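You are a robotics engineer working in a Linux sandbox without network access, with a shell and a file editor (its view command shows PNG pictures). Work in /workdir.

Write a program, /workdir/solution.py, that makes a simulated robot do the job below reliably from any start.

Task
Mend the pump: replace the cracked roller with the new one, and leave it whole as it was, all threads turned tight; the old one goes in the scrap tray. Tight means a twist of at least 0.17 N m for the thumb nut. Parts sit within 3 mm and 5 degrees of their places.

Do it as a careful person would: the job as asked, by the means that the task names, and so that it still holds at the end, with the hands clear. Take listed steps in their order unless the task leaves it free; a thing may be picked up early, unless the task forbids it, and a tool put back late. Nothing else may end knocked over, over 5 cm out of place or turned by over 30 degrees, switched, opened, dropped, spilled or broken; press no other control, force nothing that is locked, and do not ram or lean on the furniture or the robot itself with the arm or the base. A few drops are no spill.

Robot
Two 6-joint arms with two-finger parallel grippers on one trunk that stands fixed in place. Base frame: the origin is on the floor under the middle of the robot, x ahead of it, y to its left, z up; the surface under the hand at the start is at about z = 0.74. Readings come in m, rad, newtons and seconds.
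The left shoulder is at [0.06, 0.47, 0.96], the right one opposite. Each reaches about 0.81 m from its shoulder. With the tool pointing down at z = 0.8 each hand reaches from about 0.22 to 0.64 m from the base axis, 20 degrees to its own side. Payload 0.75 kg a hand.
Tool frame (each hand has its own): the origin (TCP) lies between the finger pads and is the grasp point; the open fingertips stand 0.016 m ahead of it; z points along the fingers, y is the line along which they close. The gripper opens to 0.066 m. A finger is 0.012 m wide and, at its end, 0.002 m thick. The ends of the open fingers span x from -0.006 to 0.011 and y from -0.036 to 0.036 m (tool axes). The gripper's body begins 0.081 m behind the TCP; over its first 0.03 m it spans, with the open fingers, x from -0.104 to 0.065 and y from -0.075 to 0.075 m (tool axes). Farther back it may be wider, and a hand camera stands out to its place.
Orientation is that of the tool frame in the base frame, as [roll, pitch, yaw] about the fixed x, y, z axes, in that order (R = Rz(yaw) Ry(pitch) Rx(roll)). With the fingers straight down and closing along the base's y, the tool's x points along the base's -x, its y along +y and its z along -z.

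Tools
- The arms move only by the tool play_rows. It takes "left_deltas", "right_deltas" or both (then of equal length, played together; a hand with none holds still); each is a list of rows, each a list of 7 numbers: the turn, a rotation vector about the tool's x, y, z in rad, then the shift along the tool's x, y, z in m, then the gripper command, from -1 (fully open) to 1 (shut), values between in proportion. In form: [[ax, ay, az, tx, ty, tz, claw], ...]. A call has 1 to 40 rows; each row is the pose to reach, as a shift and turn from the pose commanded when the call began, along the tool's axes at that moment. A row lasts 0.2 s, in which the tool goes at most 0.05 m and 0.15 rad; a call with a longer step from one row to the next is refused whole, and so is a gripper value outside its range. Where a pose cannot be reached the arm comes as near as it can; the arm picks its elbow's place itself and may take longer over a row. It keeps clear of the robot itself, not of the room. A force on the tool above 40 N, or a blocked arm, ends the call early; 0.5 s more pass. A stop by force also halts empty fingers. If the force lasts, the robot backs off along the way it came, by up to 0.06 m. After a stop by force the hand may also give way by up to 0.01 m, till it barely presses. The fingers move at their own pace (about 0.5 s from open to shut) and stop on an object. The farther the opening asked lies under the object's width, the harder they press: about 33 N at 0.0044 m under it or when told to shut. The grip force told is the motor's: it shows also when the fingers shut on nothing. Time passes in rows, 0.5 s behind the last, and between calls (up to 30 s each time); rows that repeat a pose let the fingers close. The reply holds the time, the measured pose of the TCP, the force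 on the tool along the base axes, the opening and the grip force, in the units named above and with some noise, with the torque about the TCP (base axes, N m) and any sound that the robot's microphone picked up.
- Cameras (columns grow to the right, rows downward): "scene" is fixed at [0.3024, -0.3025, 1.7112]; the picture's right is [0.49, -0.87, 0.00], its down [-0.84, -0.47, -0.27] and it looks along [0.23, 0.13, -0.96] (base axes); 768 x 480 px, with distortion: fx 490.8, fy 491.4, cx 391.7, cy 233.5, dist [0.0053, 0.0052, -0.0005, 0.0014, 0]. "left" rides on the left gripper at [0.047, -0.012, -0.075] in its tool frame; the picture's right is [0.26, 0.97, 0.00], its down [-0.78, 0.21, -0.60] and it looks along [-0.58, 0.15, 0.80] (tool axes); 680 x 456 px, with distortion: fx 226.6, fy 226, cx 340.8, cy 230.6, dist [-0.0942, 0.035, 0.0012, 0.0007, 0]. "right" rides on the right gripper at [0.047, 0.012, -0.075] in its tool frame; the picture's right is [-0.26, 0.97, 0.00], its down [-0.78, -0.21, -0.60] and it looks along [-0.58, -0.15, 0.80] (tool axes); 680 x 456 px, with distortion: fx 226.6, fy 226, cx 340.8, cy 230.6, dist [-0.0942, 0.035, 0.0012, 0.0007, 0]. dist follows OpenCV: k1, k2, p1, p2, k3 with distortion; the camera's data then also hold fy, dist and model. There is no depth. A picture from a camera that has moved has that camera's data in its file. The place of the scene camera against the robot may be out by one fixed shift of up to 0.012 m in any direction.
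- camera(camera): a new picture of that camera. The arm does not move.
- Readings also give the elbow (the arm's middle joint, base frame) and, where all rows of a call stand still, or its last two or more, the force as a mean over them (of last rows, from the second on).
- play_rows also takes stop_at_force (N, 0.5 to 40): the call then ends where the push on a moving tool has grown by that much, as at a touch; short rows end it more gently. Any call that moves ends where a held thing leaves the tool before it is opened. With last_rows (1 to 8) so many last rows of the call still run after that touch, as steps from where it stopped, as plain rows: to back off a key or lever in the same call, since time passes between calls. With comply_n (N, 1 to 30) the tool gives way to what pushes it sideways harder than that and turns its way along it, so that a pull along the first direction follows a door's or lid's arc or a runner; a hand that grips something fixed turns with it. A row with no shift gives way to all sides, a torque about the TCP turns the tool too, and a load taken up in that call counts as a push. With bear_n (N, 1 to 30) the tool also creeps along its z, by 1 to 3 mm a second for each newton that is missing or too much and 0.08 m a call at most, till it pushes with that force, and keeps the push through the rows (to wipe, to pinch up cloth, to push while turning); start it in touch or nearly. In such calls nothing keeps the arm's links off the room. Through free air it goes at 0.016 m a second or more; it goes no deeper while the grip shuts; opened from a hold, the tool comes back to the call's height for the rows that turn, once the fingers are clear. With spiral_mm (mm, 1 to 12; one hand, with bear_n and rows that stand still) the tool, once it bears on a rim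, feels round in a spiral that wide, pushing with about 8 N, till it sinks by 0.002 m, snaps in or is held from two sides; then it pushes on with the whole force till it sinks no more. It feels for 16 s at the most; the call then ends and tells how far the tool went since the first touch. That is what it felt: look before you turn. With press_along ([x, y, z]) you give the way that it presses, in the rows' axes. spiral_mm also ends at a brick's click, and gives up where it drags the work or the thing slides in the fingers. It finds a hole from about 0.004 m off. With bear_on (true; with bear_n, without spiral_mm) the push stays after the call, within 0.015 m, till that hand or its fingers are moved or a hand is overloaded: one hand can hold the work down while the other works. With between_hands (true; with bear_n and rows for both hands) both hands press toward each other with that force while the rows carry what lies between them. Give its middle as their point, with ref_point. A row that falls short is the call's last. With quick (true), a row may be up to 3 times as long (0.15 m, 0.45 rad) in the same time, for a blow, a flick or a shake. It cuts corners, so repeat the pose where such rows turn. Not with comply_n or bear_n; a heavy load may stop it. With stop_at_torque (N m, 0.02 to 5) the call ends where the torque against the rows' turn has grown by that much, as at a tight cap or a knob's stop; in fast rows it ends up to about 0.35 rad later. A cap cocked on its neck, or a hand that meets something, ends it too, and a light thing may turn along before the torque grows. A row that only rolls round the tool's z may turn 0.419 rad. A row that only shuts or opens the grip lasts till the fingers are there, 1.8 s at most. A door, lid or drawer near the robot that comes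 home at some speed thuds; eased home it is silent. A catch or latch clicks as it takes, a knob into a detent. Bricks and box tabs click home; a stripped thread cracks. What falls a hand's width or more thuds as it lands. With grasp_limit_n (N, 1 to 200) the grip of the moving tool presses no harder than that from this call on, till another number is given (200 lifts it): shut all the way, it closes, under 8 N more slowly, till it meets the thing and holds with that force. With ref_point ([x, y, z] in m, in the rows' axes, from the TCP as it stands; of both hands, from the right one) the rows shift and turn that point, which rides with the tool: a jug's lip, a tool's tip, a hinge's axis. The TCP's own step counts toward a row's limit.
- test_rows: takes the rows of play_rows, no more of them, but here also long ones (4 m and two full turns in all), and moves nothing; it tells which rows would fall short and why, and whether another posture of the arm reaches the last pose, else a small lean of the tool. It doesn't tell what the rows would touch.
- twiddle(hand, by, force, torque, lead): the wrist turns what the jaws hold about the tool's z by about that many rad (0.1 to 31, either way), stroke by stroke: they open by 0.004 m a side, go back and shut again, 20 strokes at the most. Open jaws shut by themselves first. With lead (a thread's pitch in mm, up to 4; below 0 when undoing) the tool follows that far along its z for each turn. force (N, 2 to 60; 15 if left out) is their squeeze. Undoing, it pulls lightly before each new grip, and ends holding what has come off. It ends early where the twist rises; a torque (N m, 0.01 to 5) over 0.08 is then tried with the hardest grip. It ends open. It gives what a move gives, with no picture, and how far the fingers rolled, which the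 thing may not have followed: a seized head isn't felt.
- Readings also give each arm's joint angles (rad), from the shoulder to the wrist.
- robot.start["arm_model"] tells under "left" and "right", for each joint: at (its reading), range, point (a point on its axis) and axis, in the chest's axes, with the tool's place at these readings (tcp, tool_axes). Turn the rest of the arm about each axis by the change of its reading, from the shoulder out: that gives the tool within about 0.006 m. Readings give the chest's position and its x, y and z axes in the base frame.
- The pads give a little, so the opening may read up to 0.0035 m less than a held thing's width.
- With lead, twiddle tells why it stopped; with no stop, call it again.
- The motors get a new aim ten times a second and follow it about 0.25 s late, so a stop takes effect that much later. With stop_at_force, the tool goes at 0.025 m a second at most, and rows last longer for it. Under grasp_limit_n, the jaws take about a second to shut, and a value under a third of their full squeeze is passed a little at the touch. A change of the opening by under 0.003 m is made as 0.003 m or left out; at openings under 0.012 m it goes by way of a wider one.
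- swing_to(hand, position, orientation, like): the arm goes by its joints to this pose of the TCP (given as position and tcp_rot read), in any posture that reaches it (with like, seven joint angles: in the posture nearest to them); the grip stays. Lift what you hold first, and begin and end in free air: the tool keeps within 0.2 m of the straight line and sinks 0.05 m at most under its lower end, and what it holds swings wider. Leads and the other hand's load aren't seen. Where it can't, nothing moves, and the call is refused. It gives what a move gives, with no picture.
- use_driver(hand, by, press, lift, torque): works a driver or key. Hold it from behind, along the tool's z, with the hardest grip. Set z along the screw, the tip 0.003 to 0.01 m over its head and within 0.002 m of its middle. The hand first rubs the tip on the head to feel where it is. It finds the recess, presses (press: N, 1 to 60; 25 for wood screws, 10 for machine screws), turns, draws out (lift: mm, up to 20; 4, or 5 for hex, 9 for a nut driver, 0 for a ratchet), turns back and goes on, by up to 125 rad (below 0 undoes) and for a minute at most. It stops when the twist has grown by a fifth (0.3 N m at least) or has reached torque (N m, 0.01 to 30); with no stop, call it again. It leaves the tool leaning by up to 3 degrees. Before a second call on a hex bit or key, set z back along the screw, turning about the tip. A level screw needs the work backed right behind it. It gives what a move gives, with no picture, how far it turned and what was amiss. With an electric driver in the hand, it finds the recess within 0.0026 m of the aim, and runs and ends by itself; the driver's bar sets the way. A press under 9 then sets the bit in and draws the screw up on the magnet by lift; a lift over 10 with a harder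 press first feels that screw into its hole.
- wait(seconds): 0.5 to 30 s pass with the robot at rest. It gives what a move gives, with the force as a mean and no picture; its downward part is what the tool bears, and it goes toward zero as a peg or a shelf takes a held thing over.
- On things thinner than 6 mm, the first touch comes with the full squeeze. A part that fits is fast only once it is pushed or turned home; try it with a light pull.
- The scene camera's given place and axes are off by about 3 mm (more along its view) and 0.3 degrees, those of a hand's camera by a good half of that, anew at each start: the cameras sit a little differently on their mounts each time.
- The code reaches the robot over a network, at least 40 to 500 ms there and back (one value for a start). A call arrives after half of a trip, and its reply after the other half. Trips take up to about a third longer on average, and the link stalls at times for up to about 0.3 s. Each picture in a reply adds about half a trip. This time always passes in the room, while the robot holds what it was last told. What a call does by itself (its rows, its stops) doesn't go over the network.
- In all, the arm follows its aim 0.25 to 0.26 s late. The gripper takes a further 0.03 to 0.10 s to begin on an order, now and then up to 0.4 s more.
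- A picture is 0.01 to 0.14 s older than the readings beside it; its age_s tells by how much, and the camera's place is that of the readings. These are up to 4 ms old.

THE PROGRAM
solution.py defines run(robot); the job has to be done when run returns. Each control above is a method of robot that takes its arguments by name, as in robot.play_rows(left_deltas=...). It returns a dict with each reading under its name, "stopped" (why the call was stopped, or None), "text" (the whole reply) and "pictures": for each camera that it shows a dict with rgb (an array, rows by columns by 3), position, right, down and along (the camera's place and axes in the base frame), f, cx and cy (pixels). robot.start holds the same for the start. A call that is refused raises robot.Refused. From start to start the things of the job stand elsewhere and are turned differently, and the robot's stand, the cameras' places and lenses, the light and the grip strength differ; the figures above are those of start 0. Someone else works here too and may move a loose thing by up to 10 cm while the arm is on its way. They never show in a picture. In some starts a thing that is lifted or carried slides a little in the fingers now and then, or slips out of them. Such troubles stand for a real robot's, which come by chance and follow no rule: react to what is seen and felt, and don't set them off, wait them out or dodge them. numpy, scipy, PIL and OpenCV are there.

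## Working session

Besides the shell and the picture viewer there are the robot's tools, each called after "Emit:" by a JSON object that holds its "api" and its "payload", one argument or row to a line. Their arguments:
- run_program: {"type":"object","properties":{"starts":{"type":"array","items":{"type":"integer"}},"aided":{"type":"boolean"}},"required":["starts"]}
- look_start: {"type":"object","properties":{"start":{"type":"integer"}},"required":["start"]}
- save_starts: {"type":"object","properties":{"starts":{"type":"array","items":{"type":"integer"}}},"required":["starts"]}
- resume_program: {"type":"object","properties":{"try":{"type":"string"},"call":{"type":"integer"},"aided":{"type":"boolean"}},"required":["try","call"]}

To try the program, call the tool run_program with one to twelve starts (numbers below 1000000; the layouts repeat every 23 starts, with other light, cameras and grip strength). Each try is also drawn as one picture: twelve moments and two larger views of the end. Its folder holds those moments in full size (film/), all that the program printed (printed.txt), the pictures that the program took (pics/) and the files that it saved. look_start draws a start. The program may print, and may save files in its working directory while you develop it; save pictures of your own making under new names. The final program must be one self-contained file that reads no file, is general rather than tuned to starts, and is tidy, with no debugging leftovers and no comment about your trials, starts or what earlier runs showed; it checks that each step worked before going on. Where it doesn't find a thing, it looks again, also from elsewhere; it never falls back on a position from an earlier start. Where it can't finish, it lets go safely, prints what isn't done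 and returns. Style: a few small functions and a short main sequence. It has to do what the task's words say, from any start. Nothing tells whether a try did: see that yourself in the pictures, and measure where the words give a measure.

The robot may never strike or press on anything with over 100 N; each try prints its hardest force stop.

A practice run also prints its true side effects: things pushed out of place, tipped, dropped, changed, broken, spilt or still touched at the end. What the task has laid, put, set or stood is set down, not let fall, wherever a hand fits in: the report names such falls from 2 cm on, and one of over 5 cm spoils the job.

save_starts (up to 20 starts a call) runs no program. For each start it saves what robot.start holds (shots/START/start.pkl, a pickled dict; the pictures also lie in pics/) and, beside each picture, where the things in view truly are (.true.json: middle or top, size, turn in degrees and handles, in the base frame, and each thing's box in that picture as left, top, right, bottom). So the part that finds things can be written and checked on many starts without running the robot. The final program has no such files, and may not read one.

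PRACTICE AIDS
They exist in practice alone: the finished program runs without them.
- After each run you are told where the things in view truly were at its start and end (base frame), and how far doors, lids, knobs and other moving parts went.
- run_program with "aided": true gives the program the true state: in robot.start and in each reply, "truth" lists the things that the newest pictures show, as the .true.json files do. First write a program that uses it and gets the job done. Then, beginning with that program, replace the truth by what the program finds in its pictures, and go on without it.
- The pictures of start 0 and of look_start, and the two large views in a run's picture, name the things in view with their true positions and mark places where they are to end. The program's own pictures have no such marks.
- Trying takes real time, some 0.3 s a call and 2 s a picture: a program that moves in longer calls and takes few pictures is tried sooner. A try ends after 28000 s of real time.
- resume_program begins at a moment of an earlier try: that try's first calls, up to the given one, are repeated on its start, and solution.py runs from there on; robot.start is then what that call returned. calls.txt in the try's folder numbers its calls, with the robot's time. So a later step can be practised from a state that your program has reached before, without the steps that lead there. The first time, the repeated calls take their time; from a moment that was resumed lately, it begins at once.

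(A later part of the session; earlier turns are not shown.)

```bash
cd /workdir && ls && wc -l src/* && cat src/a_geom.py src/b_shapes.py src/c_vision.py
```

```text
D.pkl
D2.pkl
b.sh
ba.py
crop.py
e1.py
e10.py
e11.py
e12.py
e13.py
e14.py
e15.py
e16.py
e17.py
e2.py
e3.py
e4.py
e5.py
e6.py
e7.py
e8.py
e9.py
fing.py
fing2.py
kin0.py
lib.py
m.sh
mock.py
mont.py
pics
runs
shots
solution.py
src
start0
sub.py
t1.py
t10.py
t11.py
t12.py
t2.py
t3.py
t4.py
t5.py
t6.py
t7.py
t8.py
t9.py
v
vis0.py
   84 src/a_geom.py
   64 src/b_shapes.py
  190 src/c_vision.py
  197 src/d_hand.py
   53 src/dbg.py
  459 src/e_job.py
   15 src/z_run.py
 1062 total
from contextlib import suppress

import cv2
import numpy as np
from numpy.linalg import inv, norm
from scipy.spatial.transform import Rotation

TABLE, TRAVEL = 0.74, 0.93  # heights of the table, and of the fingertips on longer ways
OPEN, EMPTY, HARD = 0.066, 0.006, 200  # widest opening, opening that holds nothing, and no limit on the grip
UP = np.array([0.0, 0.0, 1.0])


class Trouble(Exception):
    """A step did not work."""


# ---------------------------------------------------------------- geometry

def rot(vector):
    return Rotation.from_rotvec(vector).as_matrix()


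def rotvec(pose):
    return Rotation.from_matrix(pose[:3, :3]).as_rotvec()


def frame(axes=np.eye(3), place=(0, 0, 0)):
    pose = np.eye(4)
    pose[:3, :3], pose[:3, 3] = axes, place
    return pose


def shift(x=0.0, y=0.0, z=0.0):
    return frame(place=(x, y, z))


def turn(x=0.0, y=0.0, z=0.0):
    return frame(rot([x, y, z]))


def apply(pose, points):
    return np.asarray(points) @ pose[:3, :3].T + pose[:3, 3]


def gap(a, b):
    """Shift and turn that lead from pose b to pose a."""
    return np.r_[a[:3, 3] - b[:3, 3], rotvec(a[:3, :3] @ b[:3, :3].T)]


def moved(pose, step):
    return frame(rot(step[3:]) @ pose[:3, :3], pose[:3, 3] + step[:3])


def unit(vectors):
    return vectors / (norm(vectors, axis=-1, keepdims=True) + 1e-12)


def bearing(vector):
    return np.arctan2(vector[1], vector[0])


def wrap(angle, period=2 * np.pi):
    return (angle + period / 2) % period - period / 2


def tilt(pose):
    return np.arccos(min(1.0, abs(pose[2, 2])))


def apart(a, b):
    """Level distance between two poses."""
    return norm(a[:2, 3] - b[:2, 3])


def downward(yaw):
    return turn(z=yaw) @ turn(y=np.pi)


def carry(pose):
    """Turns a small shift and turn of a frame, on its own axes, into the same motion told at the origin."""
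    axes = pose[:3, :3]
    return np.block([[axes, np.cross(pose[:3, 3], axes.T).T], [np.zeros((3, 3)), axes]])


# ---------------------------------------------------------------- shapes
# A shape is a list of convex solids (points, layer, edge). A solid hides the outlines of those of its own and lower
# layers. Its own outline is not used, or darker or lighter than what lies round it, or either.

UNUSED, DARK, LIGHT, EITHER = 0, 1, -1, 2


def disc(radius, z, x=0.0, y=0.0):
    """Points of a level circle; all shapes are given in mm."""
    a = np.linspace(0, 2 * np.pi, 48, endpoint=False)
    return np.c_[x + radius * np.cos(a), y + radius * np.sin(a), np.full(48, z)] / 1000


def bore(radius, low, high, x=0.0, edge=DARK):
    """The two mouths of a hole, each of which shows from its own side only."""
    return [(disc(radius, low, x)[::-1], 2, edge), (disc(radius, high, x), 2, edge)]


def cylinder(radius, low, high, x=0.0, y=0.0):
    return np.r_[disc(radius, low, x, y), disc(radius, high, x, y)]


def slab(half_x, half_y, low, high, radius):
    return np.vstack([cylinder(radius, low, high, x * (half_x - radius), y * (half_y - radius))
                      for x in (-1, 1) for y in (-1, 1)])


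def box(half_x, half_y, low, high, radius):
    a, b = np.mgrid[0:np.pi / 2:4j, 0:np.pi / 2:4j].reshape(2, -1)
    corner = np.array([half_x, half_y, (high - low) / 2]) + radius * (
        np.c_[np.cos(a) * np.cos(b), np.sin(a) * np.cos(b), np.sin(b)] - 1)
    signs = np.mgrid[-1:2:2, -1:2:2, -1:2:2].reshape(3, -1).T
    return ((corner * signs[:, None]).reshape(-1, 3) + [0, 0, (low + high) / 2]) / 1000


def placed(shape, pose, layer=0, used=True):
    return [(apply(pose, points), own + layer, edge if used else UNUSED) for points, own, edge in shape]


def finger_shape(opening):
    tip = [[8.4, 0, 15.2], [-1.3, 0, 15.2], [8.4, 2.4, 15.2], [-1.3, 2.4, 15.2],
           [19.9, 5.3, -40], [-20.9, 5.3, -40], [19.9, 24, -40], [-20.9, 24, -40]]
    root = [[x, y, z] for x, z in ((20, -35), (-20, -35), (31, -47), (28, -62), (-29, -62)) for y in (4, 27)]
    return [((np.array(points) / 1000 + [0, opening / 2, -0.013]) * [1, side, 1], layer, edge)
            for side in (-1, 1) for points, layer, edge in ((tip, 50, DARK), (root, 51, UNUSED))]


STUD_X, PIN_X = 61.1, 17.2
HOUSING = [(box(77.9, 59.85, 3.1, 63.3, 5.1), 0, DARK), (cylinder(43, 63.3, 75), 1, EITHER), (disc(37, 75), 2, DARK)]
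COVER = [(box(15, 6, 36, 52, 1), 0, UNUSED), (cylinder(43, 0, 36), 1, DARK), (box(58, 9, 32, 36, 0.1), 0, EITHER)]
BRIDGE = [(box(27.05, 8.05, 0.2, 11.3, 1), 0, EITHER)]
for way in (-1, 1):
    HOUSING += [(cylinder(8, 63.3, 106.5, way * STUD_X), 3, EITHER),  # post
                (cylinder(3, 106.5, 123, way * STUD_X), 4, UNUSED),  # stud
                (cylinder(11, 66, 94, way * PIN_X), 3, UNUSED)]  # roller
    HOUSING += [(cylinder(6, way * 43, way * 72, x, 69.2)[:, [0, 2, 1]], 1, UNUSED) for x in (-16, 16)]  # tube ends
    COVER += [(cylinder(11, 32, 36, way * STUD_X), 1, EITHER), (disc(3.6, 34, way * STUD_X), 2, EITHER)]
    BRIDGE += bore(3.9, 0.2, 11.3, way * PIN_X, EITHER)
NUT = [(np.r_[cylinder(12.8, 5.3, 16.6), cylinder(11.6, 4.7, 17.6)], 1, DARK), (cylinder(7, 0, 4.7), 0, UNUSED),
       (disc(3.3, 17.7), 2, DARK)]
ROLLER = [(cylinder(11, 0, 28), 0, EITHER), *bore(3.9, 0, 28)]
TRAY = [(slab(64, 49, 1.5, 24, 8), 0, DARK)]
BOARD = [(slab(50, 50, 0, 8, 10), 0, DARK)]

# ---------------------------------------------------------------- vision

WIDE = (14, 10, 6, 4, 3, 2, 2)  # how far edges are sought, in pixels, round by round
CELL = 0.002
BENCH = np.mgrid[0.17:0.7:CELL, -0.6:0.6:CELL, TABLE:TABLE:1j][..., 0].transpose(1, 2, 0)


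def flat(points):
    return points[..., :2] / np.maximum(points[..., 2:], 1e-3)


def averted(points):
    """Whether these points (camera frame) form a disc that does not face the camera."""
    return len(points) == 48 and unit(np.cross(points[16] - points[0], points[32] - points[0])) @ unit(points[0]) > -0.35


class View:
    """A picture with its lens, and its camera's pose in the base frame."""

    def __init__(self, picture):
        self.image = cv2.GaussianBlur(picture["rgb"].astype(np.float32), (0, 0), 0.6)
        self.f = picture["f"]
        self.raw = {k: v for k, v in picture.items()}  # DBG
        self.lens = np.array([[self.f, 0, picture["cx"]], [0, picture.get("fy", self.f), picture["cy"]], [0, 0, 1]])
        self.dist = np.array(picture.get("dist", np.zeros(5)), float)
        axes = np.c_[picture["right"], picture["down"], picture["along"]]
        self.pose = frame(Rotation.from_matrix(axes).as_matrix(), picture["position"])

    def pixels(self, rays):
        x, y = rays[..., 0], rays[..., 1]
        k1, k2, p1, p2, k3 = self.dist
        r = np.minimum(x * x + y * y, 5)
        gain = 1 + r * (k1 + r * (k2 + r * k3))
        bent = [x * gain + 2 * p1 * x * y + p2 * (r + 2 * x * x), y * gain + 2 * p2 * x * y + p1 * (r + 2 * y * y)]
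        return np.stack(bent, -1) * self.lens.diagonal()[:2] + self.lens[:2, 2]

    def project(self, points):
        return self.pixels(flat(apply(inv(self.pose), points)))

    def shows(self, pixels):
        return ((pixels > 3) & (pixels < np.array(self.image.shape[1::-1]) - 4)).all(-1)

    def colours(self, pixels):
        pixels = np.clip(pixels, -9, 9999).astype(np.float32)
        return cv2.remap(self.image, pixels[..., 0], pixels[..., 1], cv2.INTER_CUBIC, borderMode=cv2.BORDER_REPLICATE)

    def outline(self, shape):
        """Visible points on a shape's outlines (camera frame), their normals in the picture and their edge kinds."""
        shape = [solid for solid in placed(shape, inv(self.pose)) if not averted(solid[0])]
        hulls = []
        for points, _, _ in shape:
            hull = points[cv2.convexHull(flat(points).astype(np.float32), returnPoints=False)[:, 0]]
            sides = np.roll(flat(hull), -1, 0) - flat(hull)
            hulls.append((hull, norm(sides, axis=1), unit(sides[:, ::-1] * [1, -1])))
        found = [np.zeros((0, 6))]
        for (hull, lengths, normals), (_, layer, edge) in zip(hulls, shape):
            if edge == UNUSED or hull[:, 2].min() < 0.01:
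                continue
            way_round = np.r_[0, np.cumsum(lengths)]
            at = np.linspace(0, way_round[-1], int(np.clip(way_round[-1] * self.f / 3, 10, 500)), endpoint=False)
            corners = np.c_[flat(hull), 1 / hull[:, 2]]
            x, y, near = (np.interp(at, way_round, np.r_[c, c[0]]) for c in corners.T)
            rays = np.c_[x, y]
            seen = self.shows(self.pixels(rays))
            for (other, _, outward), (_, other_layer, _) in zip(hulls, shape):
                if other is not hull and other_layer >= layer:
                    seen &= (rays @ outward.T - (flat(other) * outward).sum(1)).max(1) > 2.5 / self.f
            side = np.searchsorted(way_round, at, "right") - 1
            found.append(np.c_[rays / near[:, None], 1 / near, normals[side], np.full(len(at), edge)][seen])
        found = np.vstack(found)
        return found[:, :3], found[:, 3:5], found[:, 5]

    def edges(self, rays, normals, kinds, reach):
        """The best edge within `reach` pixels along each normal, and how clear it is (0 to 1)."""
        steps = np.arange(-reach - 1, reach + 1.1, 0.5)
        lines = rays[:, None] + steps[:, None] * normals[:, None] / self.f
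        beside = normals[:, None, ::-1] * [1, -1] / self.f
        colours = sum(self.colours(self.pixels(lines + k * beside)) for k in (-1, 0, 1)) / 3
        change = colours[:, 2:] - colours[:, :-2]
        slope = norm(change, axis=2) * ((kinds[:, None] == EITHER) | (change.sum(2) * kinds[:, None] > 0))
        before, peak, after, steps = slope[:, :-2], slope[:, 1:-1], slope[:, 2:], steps[2:-2]
        merit = peak * (peak > before) * (peak >= after) * np.exp(-0.7 * (steps / reach) ** 2)
        best = np.arange(len(rays)), merit.argmax(1)
        fine = (after - before)[best] / np.maximum((2 * peak - before - after)[best], 1e-6)
        offsets = steps[best[1]] + np.clip(fine, -1, 1) / 4
        return rays + normals * offsets[:, None] / self.f, np.clip((peak[best] - 3) / 10, 0, 1) * (merit[best] > 0)

    def fit(self, shape, pose, others, slack, reaches=WIDE[2:]):
        """Move a shape from its likely pose onto the picture's edges; slack: how far it may go on its own six axes.

        Gives the pose, the share of the outline that lies on edges, and the fit's information matrix."""
        likely, prior = pose, np.diag(1 / np.square(slack))
        for reach in reaches:
            points, normals, kinds = self.outline(placed(shape, pose) + others)
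            if len(points) < 12:
                return pose, 0.0, prior
            targets, clear = self.edges(flat(points), normals, kinds, reach)
            own = apply(inv(pose) @ self.pose, points)
            for _ in range(4):
                to_camera = inv(self.pose) @ pose
                points = apply(to_camera, own)
                miss = ((targets - flat(points)) * normals).sum(1) * self.f
                pull = np.c_[normals, -(normals * flat(points)).sum(1)] / points[:, 2:] * self.f @ to_camera[:3, :3]
                jacobian = np.c_[pull, np.cross(own, pull)]
                weighted = jacobian.T * clear / (1 + (4 * miss / reach) ** 2) ** 2
                information = weighted @ jacobian + prior
                step = np.linalg.solve(information, weighted @ miss - prior @ gap(inv(likely) @ pose, np.eye(4)))
                pose = pose @ moved(np.eye(4), step)
        return pose, float(np.mean((abs(miss) < 1) * (clear > 0.2))), information

    def contrast(self, shape, poses, others):
        """How well the outline of a shape lies along edges of the picture, for many poses close to the first."""
        points, normals, kinds = self.outline(placed(shape, poses[0]) + others)
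        if len(points) < 12:
            return np.zeros(len(poses))
        some = slice(None, None, len(points) // 200 + 1)
        moves = inv(self.pose) @ np.array(poses) @ inv(poses[0]) @ self.pose
        rays = flat(points[some] @ moves[:, :3, :3].transpose(0, 2, 1) + moves[:, None, :3, 3])
        out = normals[some] * 2 / self.f
        across, along = (self.colours(self.pixels(rays + d)) - self.colours(self.pixels(rays - d))
                         for d in (out, out[:, ::-1] * [1, -1]))
        right_way = (kinds[some] == EITHER) | (across.sum(2) * kinds[some] > 0)
        return (np.sqrt(norm(across, axis=2)) * right_way - np.sqrt(norm(along, axis=2))).mean(1)

    def search(self, shape, pose, others, reach, step, turns=(0,)):
        """The best of the poses on a level grid round the given one."""
        grid = np.arange(-round(reach / step), round(reach / step) + 1) * step
        shifts = np.array([shift()] + [shift(x, y) for x in grid for y in grid])
        poses = [shifts @ pose @ turn(z=angle) for angle in turns]
        scores = np.concatenate([self.contrast(shape, group, others) for group in poses])
        return np.concatenate(poses)[scores.argmax()]

    def tones(self, points):
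        """Redness, blueness and brightness (logarithmic) at a grid of points; NaN outside the picture."""
        rays = flat(apply(inv(self.pose), points))
        pixels = self.pixels(np.clip(rays, -3, 3))
        tones = np.log(np.maximum(self.colours(pixels), 0) + 10) @ [[1, 0, 1 / 3], [-1, -1, 1 / 3], [0, 1, 1 / 3]]
        return np.where(self.shows(pixels)[..., None], tones, np.nan)

    def patches(self, thing):
        """Places, the best first, where a patch of the thing's colour and size shows on the table."""
        grid = BENCH + UP * thing.height / 2
        tones = self.tones(grid)
        tones -= np.median(tones[tones[..., 2] >= np.nanquantile(tones[..., 2], 0.6)], axis=0)
        alike = np.nan_to_num(np.exp(-np.square((cv2.GaussianBlur(tones, (3, 3), 0) - thing.tone) / thing.spread).sum(2) / 2))
        size = thing.radius / CELL
        merit = cv2.GaussianBlur(alike, (0, 0), 0.5 * size) - 1.1 * cv2.GaussianBlur(alike, (0, 0), 2 * size)
        places = []
        while len(places) < 4 and merit.max() > 0.02:
            places.append(BENCH.reshape(-1, 3)[merit.argmax()])
            merit[norm(BENCH - places[-1], axis=2) < 2 * thing.radius] = 0
        return places

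    def match(self, thing, place, others):
        """The way of lying near a place that suits the picture best, and how well it does."""
        fits = []
        for rest in thing.rests:
            step = 0.001 + 0.04 * thing.radius
            turns = np.arange(0, np.pi, 2 * step / thing.radius)
            pose = self.search(placed(thing.shape, rest), shift(*place), others, 10 * step, step, turns) @ rest
            slack = np.r_[0.005, 0.005, 0.005, 0.005 + 0.2 * abs(pose[2, :3])]
            fits.append(self.fit(thing.shape, pose, others, slack)[:2])
        return max(fits, key=lambda fit: fit[1])


class Thing:
    """A shape that stands on its origin. Its tone is told against the table's; it can rest on so many sides."""

    def __init__(self, name, shape, tone, sides=1):
        self.name, self.shape, self.tone, self.pose = name, shape, np.array(tone), None
        self.opaque = [] if shape is COVER else shape
        self.points = np.vstack([solid[0] for solid in shape])
        self.radius, self.height = norm(self.points[:, :2], axis=1).max(), shape[0][0][:, 2].max()
        self.spread = np.r_[[0.012 + 0.25 * norm(tone[:2]) + 0.03 * abs(tone[2])] * 2, 0.3 + 0.15 * abs(tone[2])]
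        tipped = [turn(x=k * np.pi / 2) @ shift(z=-self.height / 2) for k in range(1, sides)]
        self.rests = [shift()] + [shift(z=-self.foot(pose)) @ pose for pose in tipped]

    def foot(self, pose):
        return apply(pose, self.points)[:, 2].min()

    def rest(self, pose):
        """The way of resting that is nearest to a pose."""
        return max(self.rests, key=lambda rest: rest[2, :3] @ pose[2, :3])

    def resting(self, pose):
        """The pose into which the thing settles when it is let go."""
        base = pose @ inv(self.rest(pose))
        return shift(*base[:2, 3], self.foot(pose)) @ turn(z=bearing(base[:, 0])) @ self.rest(pose)
```

```bash
cd /workdir && cat src/d_hand.py src/dbg.py src/z_run.py b.sh
```

```text
# ---------------------------------------------------------------- the arms

class Hand:
    """One arm. Its pose is that of the fingertips, with the errors of the readings learnt from views of the pump."""

    JOINTS = [0, 1, 3, 4, 5, 6]
    TIPS = shift(z=0.013)  # from the TCP
    WRIST, REACH = 0.213, 0.59  # the wrist's distance from the fingertips, and at most from the shoulder

    def __init__(self, robot, side):
        self.robot, self.side, self.sign = robot, side, 1 if side == "left" else -1
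        model, chest = robot.start["arm_model"][side], np.array(robot.start["chest position"])
        self.zero, self.limits, points, axes = (np.array(model[key])[self.JOINTS] for key in ("at", "range", "point", "axis"))
        self.points, self.axes = points + chest, unit(axes)
        self.tool = frame(Rotation.from_matrix(np.transpose(model["tool_axes"])).as_matrix(), model["tcp"] + chest) @ self.TIPS
        self.errors = np.zeros(18)  # of the base, the joints and the tool
        self.doubt = np.diag(np.square([.012, .012, .002, .003, .003, .015] + [.01, .005, .007, .03, .03, .03]
                                       + [.001] * 3 + [.004] * 3))
        self.lag = np.array([[-.002, -.045, -.010, -.0015, -.0025, -.003], [.003, -.006, -.004, .0025, .004, .004]])
        self.read(robot.start)
        self.aim, self.width = self.chain(self.q)[0], OPEN
        self.mount = inv(self.aim) @ View(robot.start["pictures"][side]).pose
        self.calibrated = False

    def chain(self, q):
        """Pose and Jacobian at these joint angles, as the robot reckons them."""
        pose, axes, points = np.eye(4), [], []
        for axis, point, spin in zip(self.axes, self.points, rot(self.axes * (q - self.zero)[:, None])):
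            axes.append(pose[:3, :3] @ axis)
            points.append(apply(pose, point))
            pose = pose @ frame(spin, point - spin @ point)
        pose = pose @ self.tool
        return pose, np.c_[np.cross(axes, pose[:3, 3] - np.array(points)), axes].T

    def true_chain(self, q):
        pose, jacobian = self.chain(q + self.errors[6:12])
        return moved(np.eye(4), self.errors[:6]) @ pose @ moved(np.eye(4), self.errors[12:]), jacobian

    def solve(self, chain, pose, q, joints=1, axes=1):
        for _ in range(40):
            reached, jacobian = chain(q)
            jacobian = (jacobian.T * axes).T * joints
            step = np.linalg.solve(jacobian.T @ jacobian + 1e-6 * np.eye(6), jacobian.T @ gap(pose, reached))
            q = np.clip(q + step / max(1, abs(step).max() / 0.3), self.limits[:, 0] + 0.02, self.limits[:, 1] - 0.02)
            if abs(step).max() < 1e-5:
                break
        return q

    def angles(self, pose):
        heading = self.heading(pose)
        roll = wrap(heading - bearing(pose[:, 1]) + np.pi / 2)
        return self.solve(self.true_chain, pose, np.array([-self.sign * heading, 0.4, 1.4, 0, 1.2, -self.sign * roll]))

    def offset(self, q, way, yaw=0.0):
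        """Joint angles a little way from q. Waist and elbow stay put, as they are too coarse for fine work."""
        pose = moved(self.true_chain(q)[0], np.r_[way, 0, 0, yaw])
        return self.solve(self.true_chain, pose, q, [0, 1, 0, 1, 1, 1], [1, 1, 1, 0, 0, 1])

    @property
    def pose(self):
        return self.true_chain(self.q)[0]

    @property
    def shoulder(self):
        return moved(np.eye(4), self.errors[:6]) @ shift(*self.points[1])

    def heading(self, pose):
        return bearing((pose - self.shoulder)[:, 3])

    def leaned(self, pose):
        """The pose, leaned as far as the arm needs to reach it."""
        for _ in range(100):
            back = self.shoulder[:3, 3] - apply(pose, -UP * self.WRIST)
            if norm(back) < self.REACH:
                break
            pose = moved(pose, np.r_[0, 0, 0, 0.01 * unit(np.cross(back, pose[:3, 2]))])
        return pose

    def learn(self, pose, spread):
        """Kalman step on the reading errors, from a pose that the camera measured. False if it is past belief."""
        reckoned, jacobian = self.true_chain(self.q)
        effect = np.c_[carry(frame(place=-reckoned[:3, 3])), jacobian, carry(frame(reckoned[:3, :3]))]
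        self.doubt += np.diag(np.square([2e-4] * 3 + [0] * 3 + [5e-4] * 3 + [2e-3] * 3 + [0] * 6))
        miss, weight = gap(pose, reckoned), inv(effect @ self.doubt @ effect.T + spread)
        print('chi', int(miss @ weight @ miss))  # DBG
        if miss @ weight @ miss > 80:
            return False
        gain = self.doubt @ effect.T @ weight
        self.errors += gain @ miss
        self.doubt -= gain @ effect @ self.doubt
        return True

    def read(self, reply):
        get = lambda name: np.array(reply[f"{self.side}_{name}"])
        told = frame(Rotation.from_euler("xyz", get("tcp_rot")).as_matrix(), get("position")) @ self.TIPS
        q = get("joint angles")[self.JOINTS]
        pose, jacobian = self.chain(q)
        weighted = jacobian.T * [100, 100, 100, 1, 1, 1]
        self.q = q + np.linalg.solve(weighted @ jacobian + np.eye(6), weighted @ gap(told, pose))
        self.opening, self.twist = float(get("opening")), -get("moment") @ told[:3, 2]
        self.reply, self.force, self.moment = reply, get("ft_force"), get("moment")  # DBG

    def look(self):
        view = View(self.robot.camera(camera=self.side)["pictures"][self.side])
        view.pose = self.pose @ self.mount
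        return view

    def fingers(self):
        return placed(finger_shape(self.opening), self.pose, used=False)

    def see_fingers(self):
        """Find out where the camera sits against the fingertips."""
        view, shape = self.look(), finger_shape(self.opening)
        pose, quality, _ = view.fit(shape, view.search(shape, self.pose, [], 0.006, 0.001), [], [0.005] * 3 + [1e-4] * 3)
        print(self.side, 'fingers', mm(gap(inv(self.pose) @ pose, shift())), round(quality, 2)); show(view, placed(shape, pose), 'fingers')  # DBG
        if quality > 0.5:
            self.mount = inv(pose) @ view.pose

    def swing(self, pose):
        """Go to a pose that is told in full, so that the aim is known from here on."""
        tcp = pose @ inv(self.TIPS)
        angles = Rotation.from_matrix(tcp[:3, :3]).as_euler("xyz")
        self.read(self.robot.swing_to(hand=self.side, position=tcp[:3, 3].tolist(), orientation=angles.tolist()))
        self.aim = pose

    def play(self, rows, **options):
        """Play rows of turn, shift and opening. Gives the reason if they were cut short."""
        rows = np.array(rows, float)
        self.aim = self.aim @ inv(self.TIPS) @ frame(rot(rows[-1, :3]), rows[-1, 3:6]) @ self.TIPS
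        self.width, rows[:, 6] = rows[-1, 6], 1 - 2 * rows[:, 6] / OPEN
        reply = self.robot.play_rows(**{f"{self.side}_deltas": rows.tolist()}, **options)
        self.read(reply)
        if reply["stopped"] or "out of reach" in reply["text"]:
            self.aim = self.chain(self.q)[0]
            return reply["stopped"] or "out of reach"

    def rows_needed(self, start, end, metres, radians):
        pace = np.array([self.chain(q)[1] @ (end - start) for q in np.linspace(start, end, 3)])
        return int(max(norm(pace[:, :3], axis=1).max() / metres, norm(pace[:, 3:], axis=1).max() / radians)) + 1

    def go(self, *stations, speed=0.12, free=True):
        """Go through joint angles. Each joint's aim leads by what its friction holds back, which is learnt in free air."""
        q, aims = self.q, [self.solve(self.chain, self.aim, self.q)]
        lead = aims[0] - q
        for station in stations:
            way, count = station - q, self.rows_needed(q, station, 0.2 * speed, 0.09)
            for _ in range(count):
                q = q + way / count
                lead += (np.where(way > 0, self.lag[1], self.lag[0]) - lead) * np.minimum(abs(way) / count / 0.002, 1)
                aims += list(np.linspace(aims[-1], q + lead, self.rows_needed(aims[-1], q + lead, 0.045, 0.14) + 1)[1:])
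        lead[1] = self.lag[:, 1].mean()  # else the shoulder creeps on
        aims = [self.chain(aim)[0] for aim in aims[1:] + [aims[-1], aims[-1], q + lead]]
        for first in range(0, len(aims), 40):
            steps = [self.TIPS @ inv(self.aim) @ aim @ inv(self.TIPS) for aim in aims[first:first + 40]]
            if stopped := self.play([[*rotvec(step), *step[:3, 3], self.width] for step in steps]):
                raise Trouble(stopped)
        MOVES.append((self.side, q, way, lead, self.q, free, speed))  # DBG
        if free and abs(way[1]) > 0.002:
            self.lag[int(way[1] > 0), 1] += np.clip(0.6 * (q - self.q)[1], -0.008, 0.008)

    def slide(self, way, yaw=0.0, free=True):
        self.go(self.offset(self.q, way, yaw), speed=0.04, free=free)

    def settle(self, pose, tolerance=0.0007):
        """Close in on a pose near by, urging the joints on where they stick."""
        miss, urge = gap(pose, self.pose), 0
        for _ in range(6):
            print('    miss', mm(miss))  # DBG
            way = miss[:3] * [1, 1, abs(miss[2]) > 0.0015]
            if norm(way) < tolerance and abs(miss[5]) < 12 * tolerance:
                break
            self.slide(way + urge * unit(way), miss[5])
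            before, miss = miss, gap(pose, self.pose)
            urge = urge + 0.0006 if norm((miss - before)[:3]) < 0.0003 else 0
        if norm(miss[:3]) > 0.007:
            raise Trouble("something is in the fingers' way")

    def above(self, pose):
        return self.angles(self.leaned(shift(z=TRAVEL - pose[2, 3]) @ pose))

    def hover(self, pose, height=0.025):
        """Travel to a place from which the shoulder can lower the tool to this pose."""
        q = self.angles(self.leaned(pose))
        self.go(self.above(self.pose), self.above(pose), self.offset(q, UP * (height + 0.02)), self.offset(q, UP * height))

    def park(self):
        self.swing(shift(0.33, 0.48 * self.sign, 0.96) @ downward(0))

    def grip(self, width):
        self.play([[0] * 6 + [width]] * 2, grasp_limit_n=HARD)

    def roll(self, width, angle, pace=0.41, **options):
        """Set the fingers' opening, then roll the wrist alone to this angle."""
        by = angle + self.sign * self.solve(self.chain, self.aim, self.q)[5]
        return self.play([[0, 0, step, 0, 0, 0, width] for step in np.linspace(0, by, int(abs(by) / pace) + 2)], **options)


import pickle
np.set_printoptions(suppress=True,linewidth=200,precision=4)
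_N=[0]
def mm(e): return str(np.round(np.array(e[:3])*1e3,1))+str(np.round(np.degrees(e[3:]),1))
def show(view,shape,tag,k=2):
    im=(255*(np.clip(cv2.resize(view.image[...,::-1],None,fx=k,fy=k,interpolation=cv2.INTER_CUBIC),0,255)/255.)**0.7).astype(np.uint8)
    if shape:
        for p in (view.pixels(flat(view.outline(shape)[0]))+.5)*k-.5: cv2.circle(im,tuple(np.rint(p).astype(int)),1,(0,255,0),-1)
    _N[0]+=1
    if tag: cv2.imwrite(f'd{_N[0]:03d}_{tag}.jpg',im)
    return im
def truth(robot,names=None):
    if 'truth' not in robot.start: return
    r=robot.camera(camera='scene')
    for o in r.get('truth',[]):
        if 'centre' in o and (names is None or any(n in o['name'] for n in names)): print('   T',o['name'],o['centre'],o['yaw'],o['tilt'],end=';')
    print()
def extra(r): return [l for l in r['text'].split('\n') if not l.startswith(('left_','right_','chest'))]
def state(h,tag=''): print(tag,'t',h.reply['clock'],'p',np.round(h.pose[:3,3]*1e3,1),'op',h.opening,'F',h.force,'M',h.moment,'gf',h.reply[h.side+'_finger_force'],[l for l in extra(h.reply)[1:] if 'joints allow' not in l])
def heading(h,p): return bearing(np.array(p[:2])-h.points[1][:2])
def pump_truth(t):
    T={o['name']:o for o in t}; c=T['pump cover']['centre']
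    return shift(c[0],c[1],0.74)@turn(z=np.radians(T['pump cover']['yaw']))
class Counting:
    def __init__(s,robot,n=0): s._r,s.n,s.start,s.Refused=robot,n,robot.start,robot.Refused
    def __getattr__(s,name):
        f=getattr(s._r,name)
        def call(**kw):
            r=f(**kw); s.n+=1; s.last=r
            return r
        return call
LOG=[]
RESUME=None
STOP=99
MOVES=[]
import io
class _P(pickle.Pickler):
    def persistent_id(s,o):
        if isinstance(o,Counting): return 'robot'
        if isinstance(o,type) and o.__name__ in ('Job','Hand','Part','View','Thing'): return o.__name__
class _U(pickle.Unpickler):
    def persistent_load(s,i): return s.robot if i=='robot' else globals()[i]
def dump(o,path):
    with open(path,'wb') as f: _P(f).dump(o)
def load(path,robot=None):
    u=_U(open(path,'rb')); u.robot=robot; return u.load()
def checkpoint(job,name):
    dump((job,job.robot.n),f'ck_{name}.pkl')
    print('== CHECKPOINT',name,'call',job.robot.n,'t',job.hand.reply['clock'])
def restore(robot,path):
    r=Counting(robot); job,r.n=load(path,r); r.last=robot.start
    job.cover.shape=COVER
    return job
def run(robot):
    robot = Counting(robot)  # DBG
    job = Job(robot)
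    steps = list(job.steps())
    if RESUME: job = restore(robot._r, RESUME[0]); steps = list(job.steps())[RESUME[1]:]  # DBG
    while steps and job.attempt(*steps[0][1:]):
        steps.pop(0)
        checkpoint(job, str(18 - len(steps)))  # DBG
        if 18 - len(steps) == STOP: break  # DBG
    with suppress(Trouble, robot.Refused):
        if steps:
            job.recover()
        job.hand.park()
    print("Not done: " + "; ".join(step[0] for step in steps) + "." if steps else "The pump is mended.")
    dump(LOG, 'log.pkl'); dump(MOVES, 'moves.pkl')  # DBG
#!/bin/bash
# usage: b.sh [extra python line]   (debug build)
cd /workdir; cat src/[a-f]_*.py src/dbg.py > lib.py; (cat lib.py; if [ -f "$1" ]; then cat $1; else cat src/z_run.py; echo "$1"; fi) > solution.py; python -c "import ast;ast.parse(open('solution.py').read())"
```

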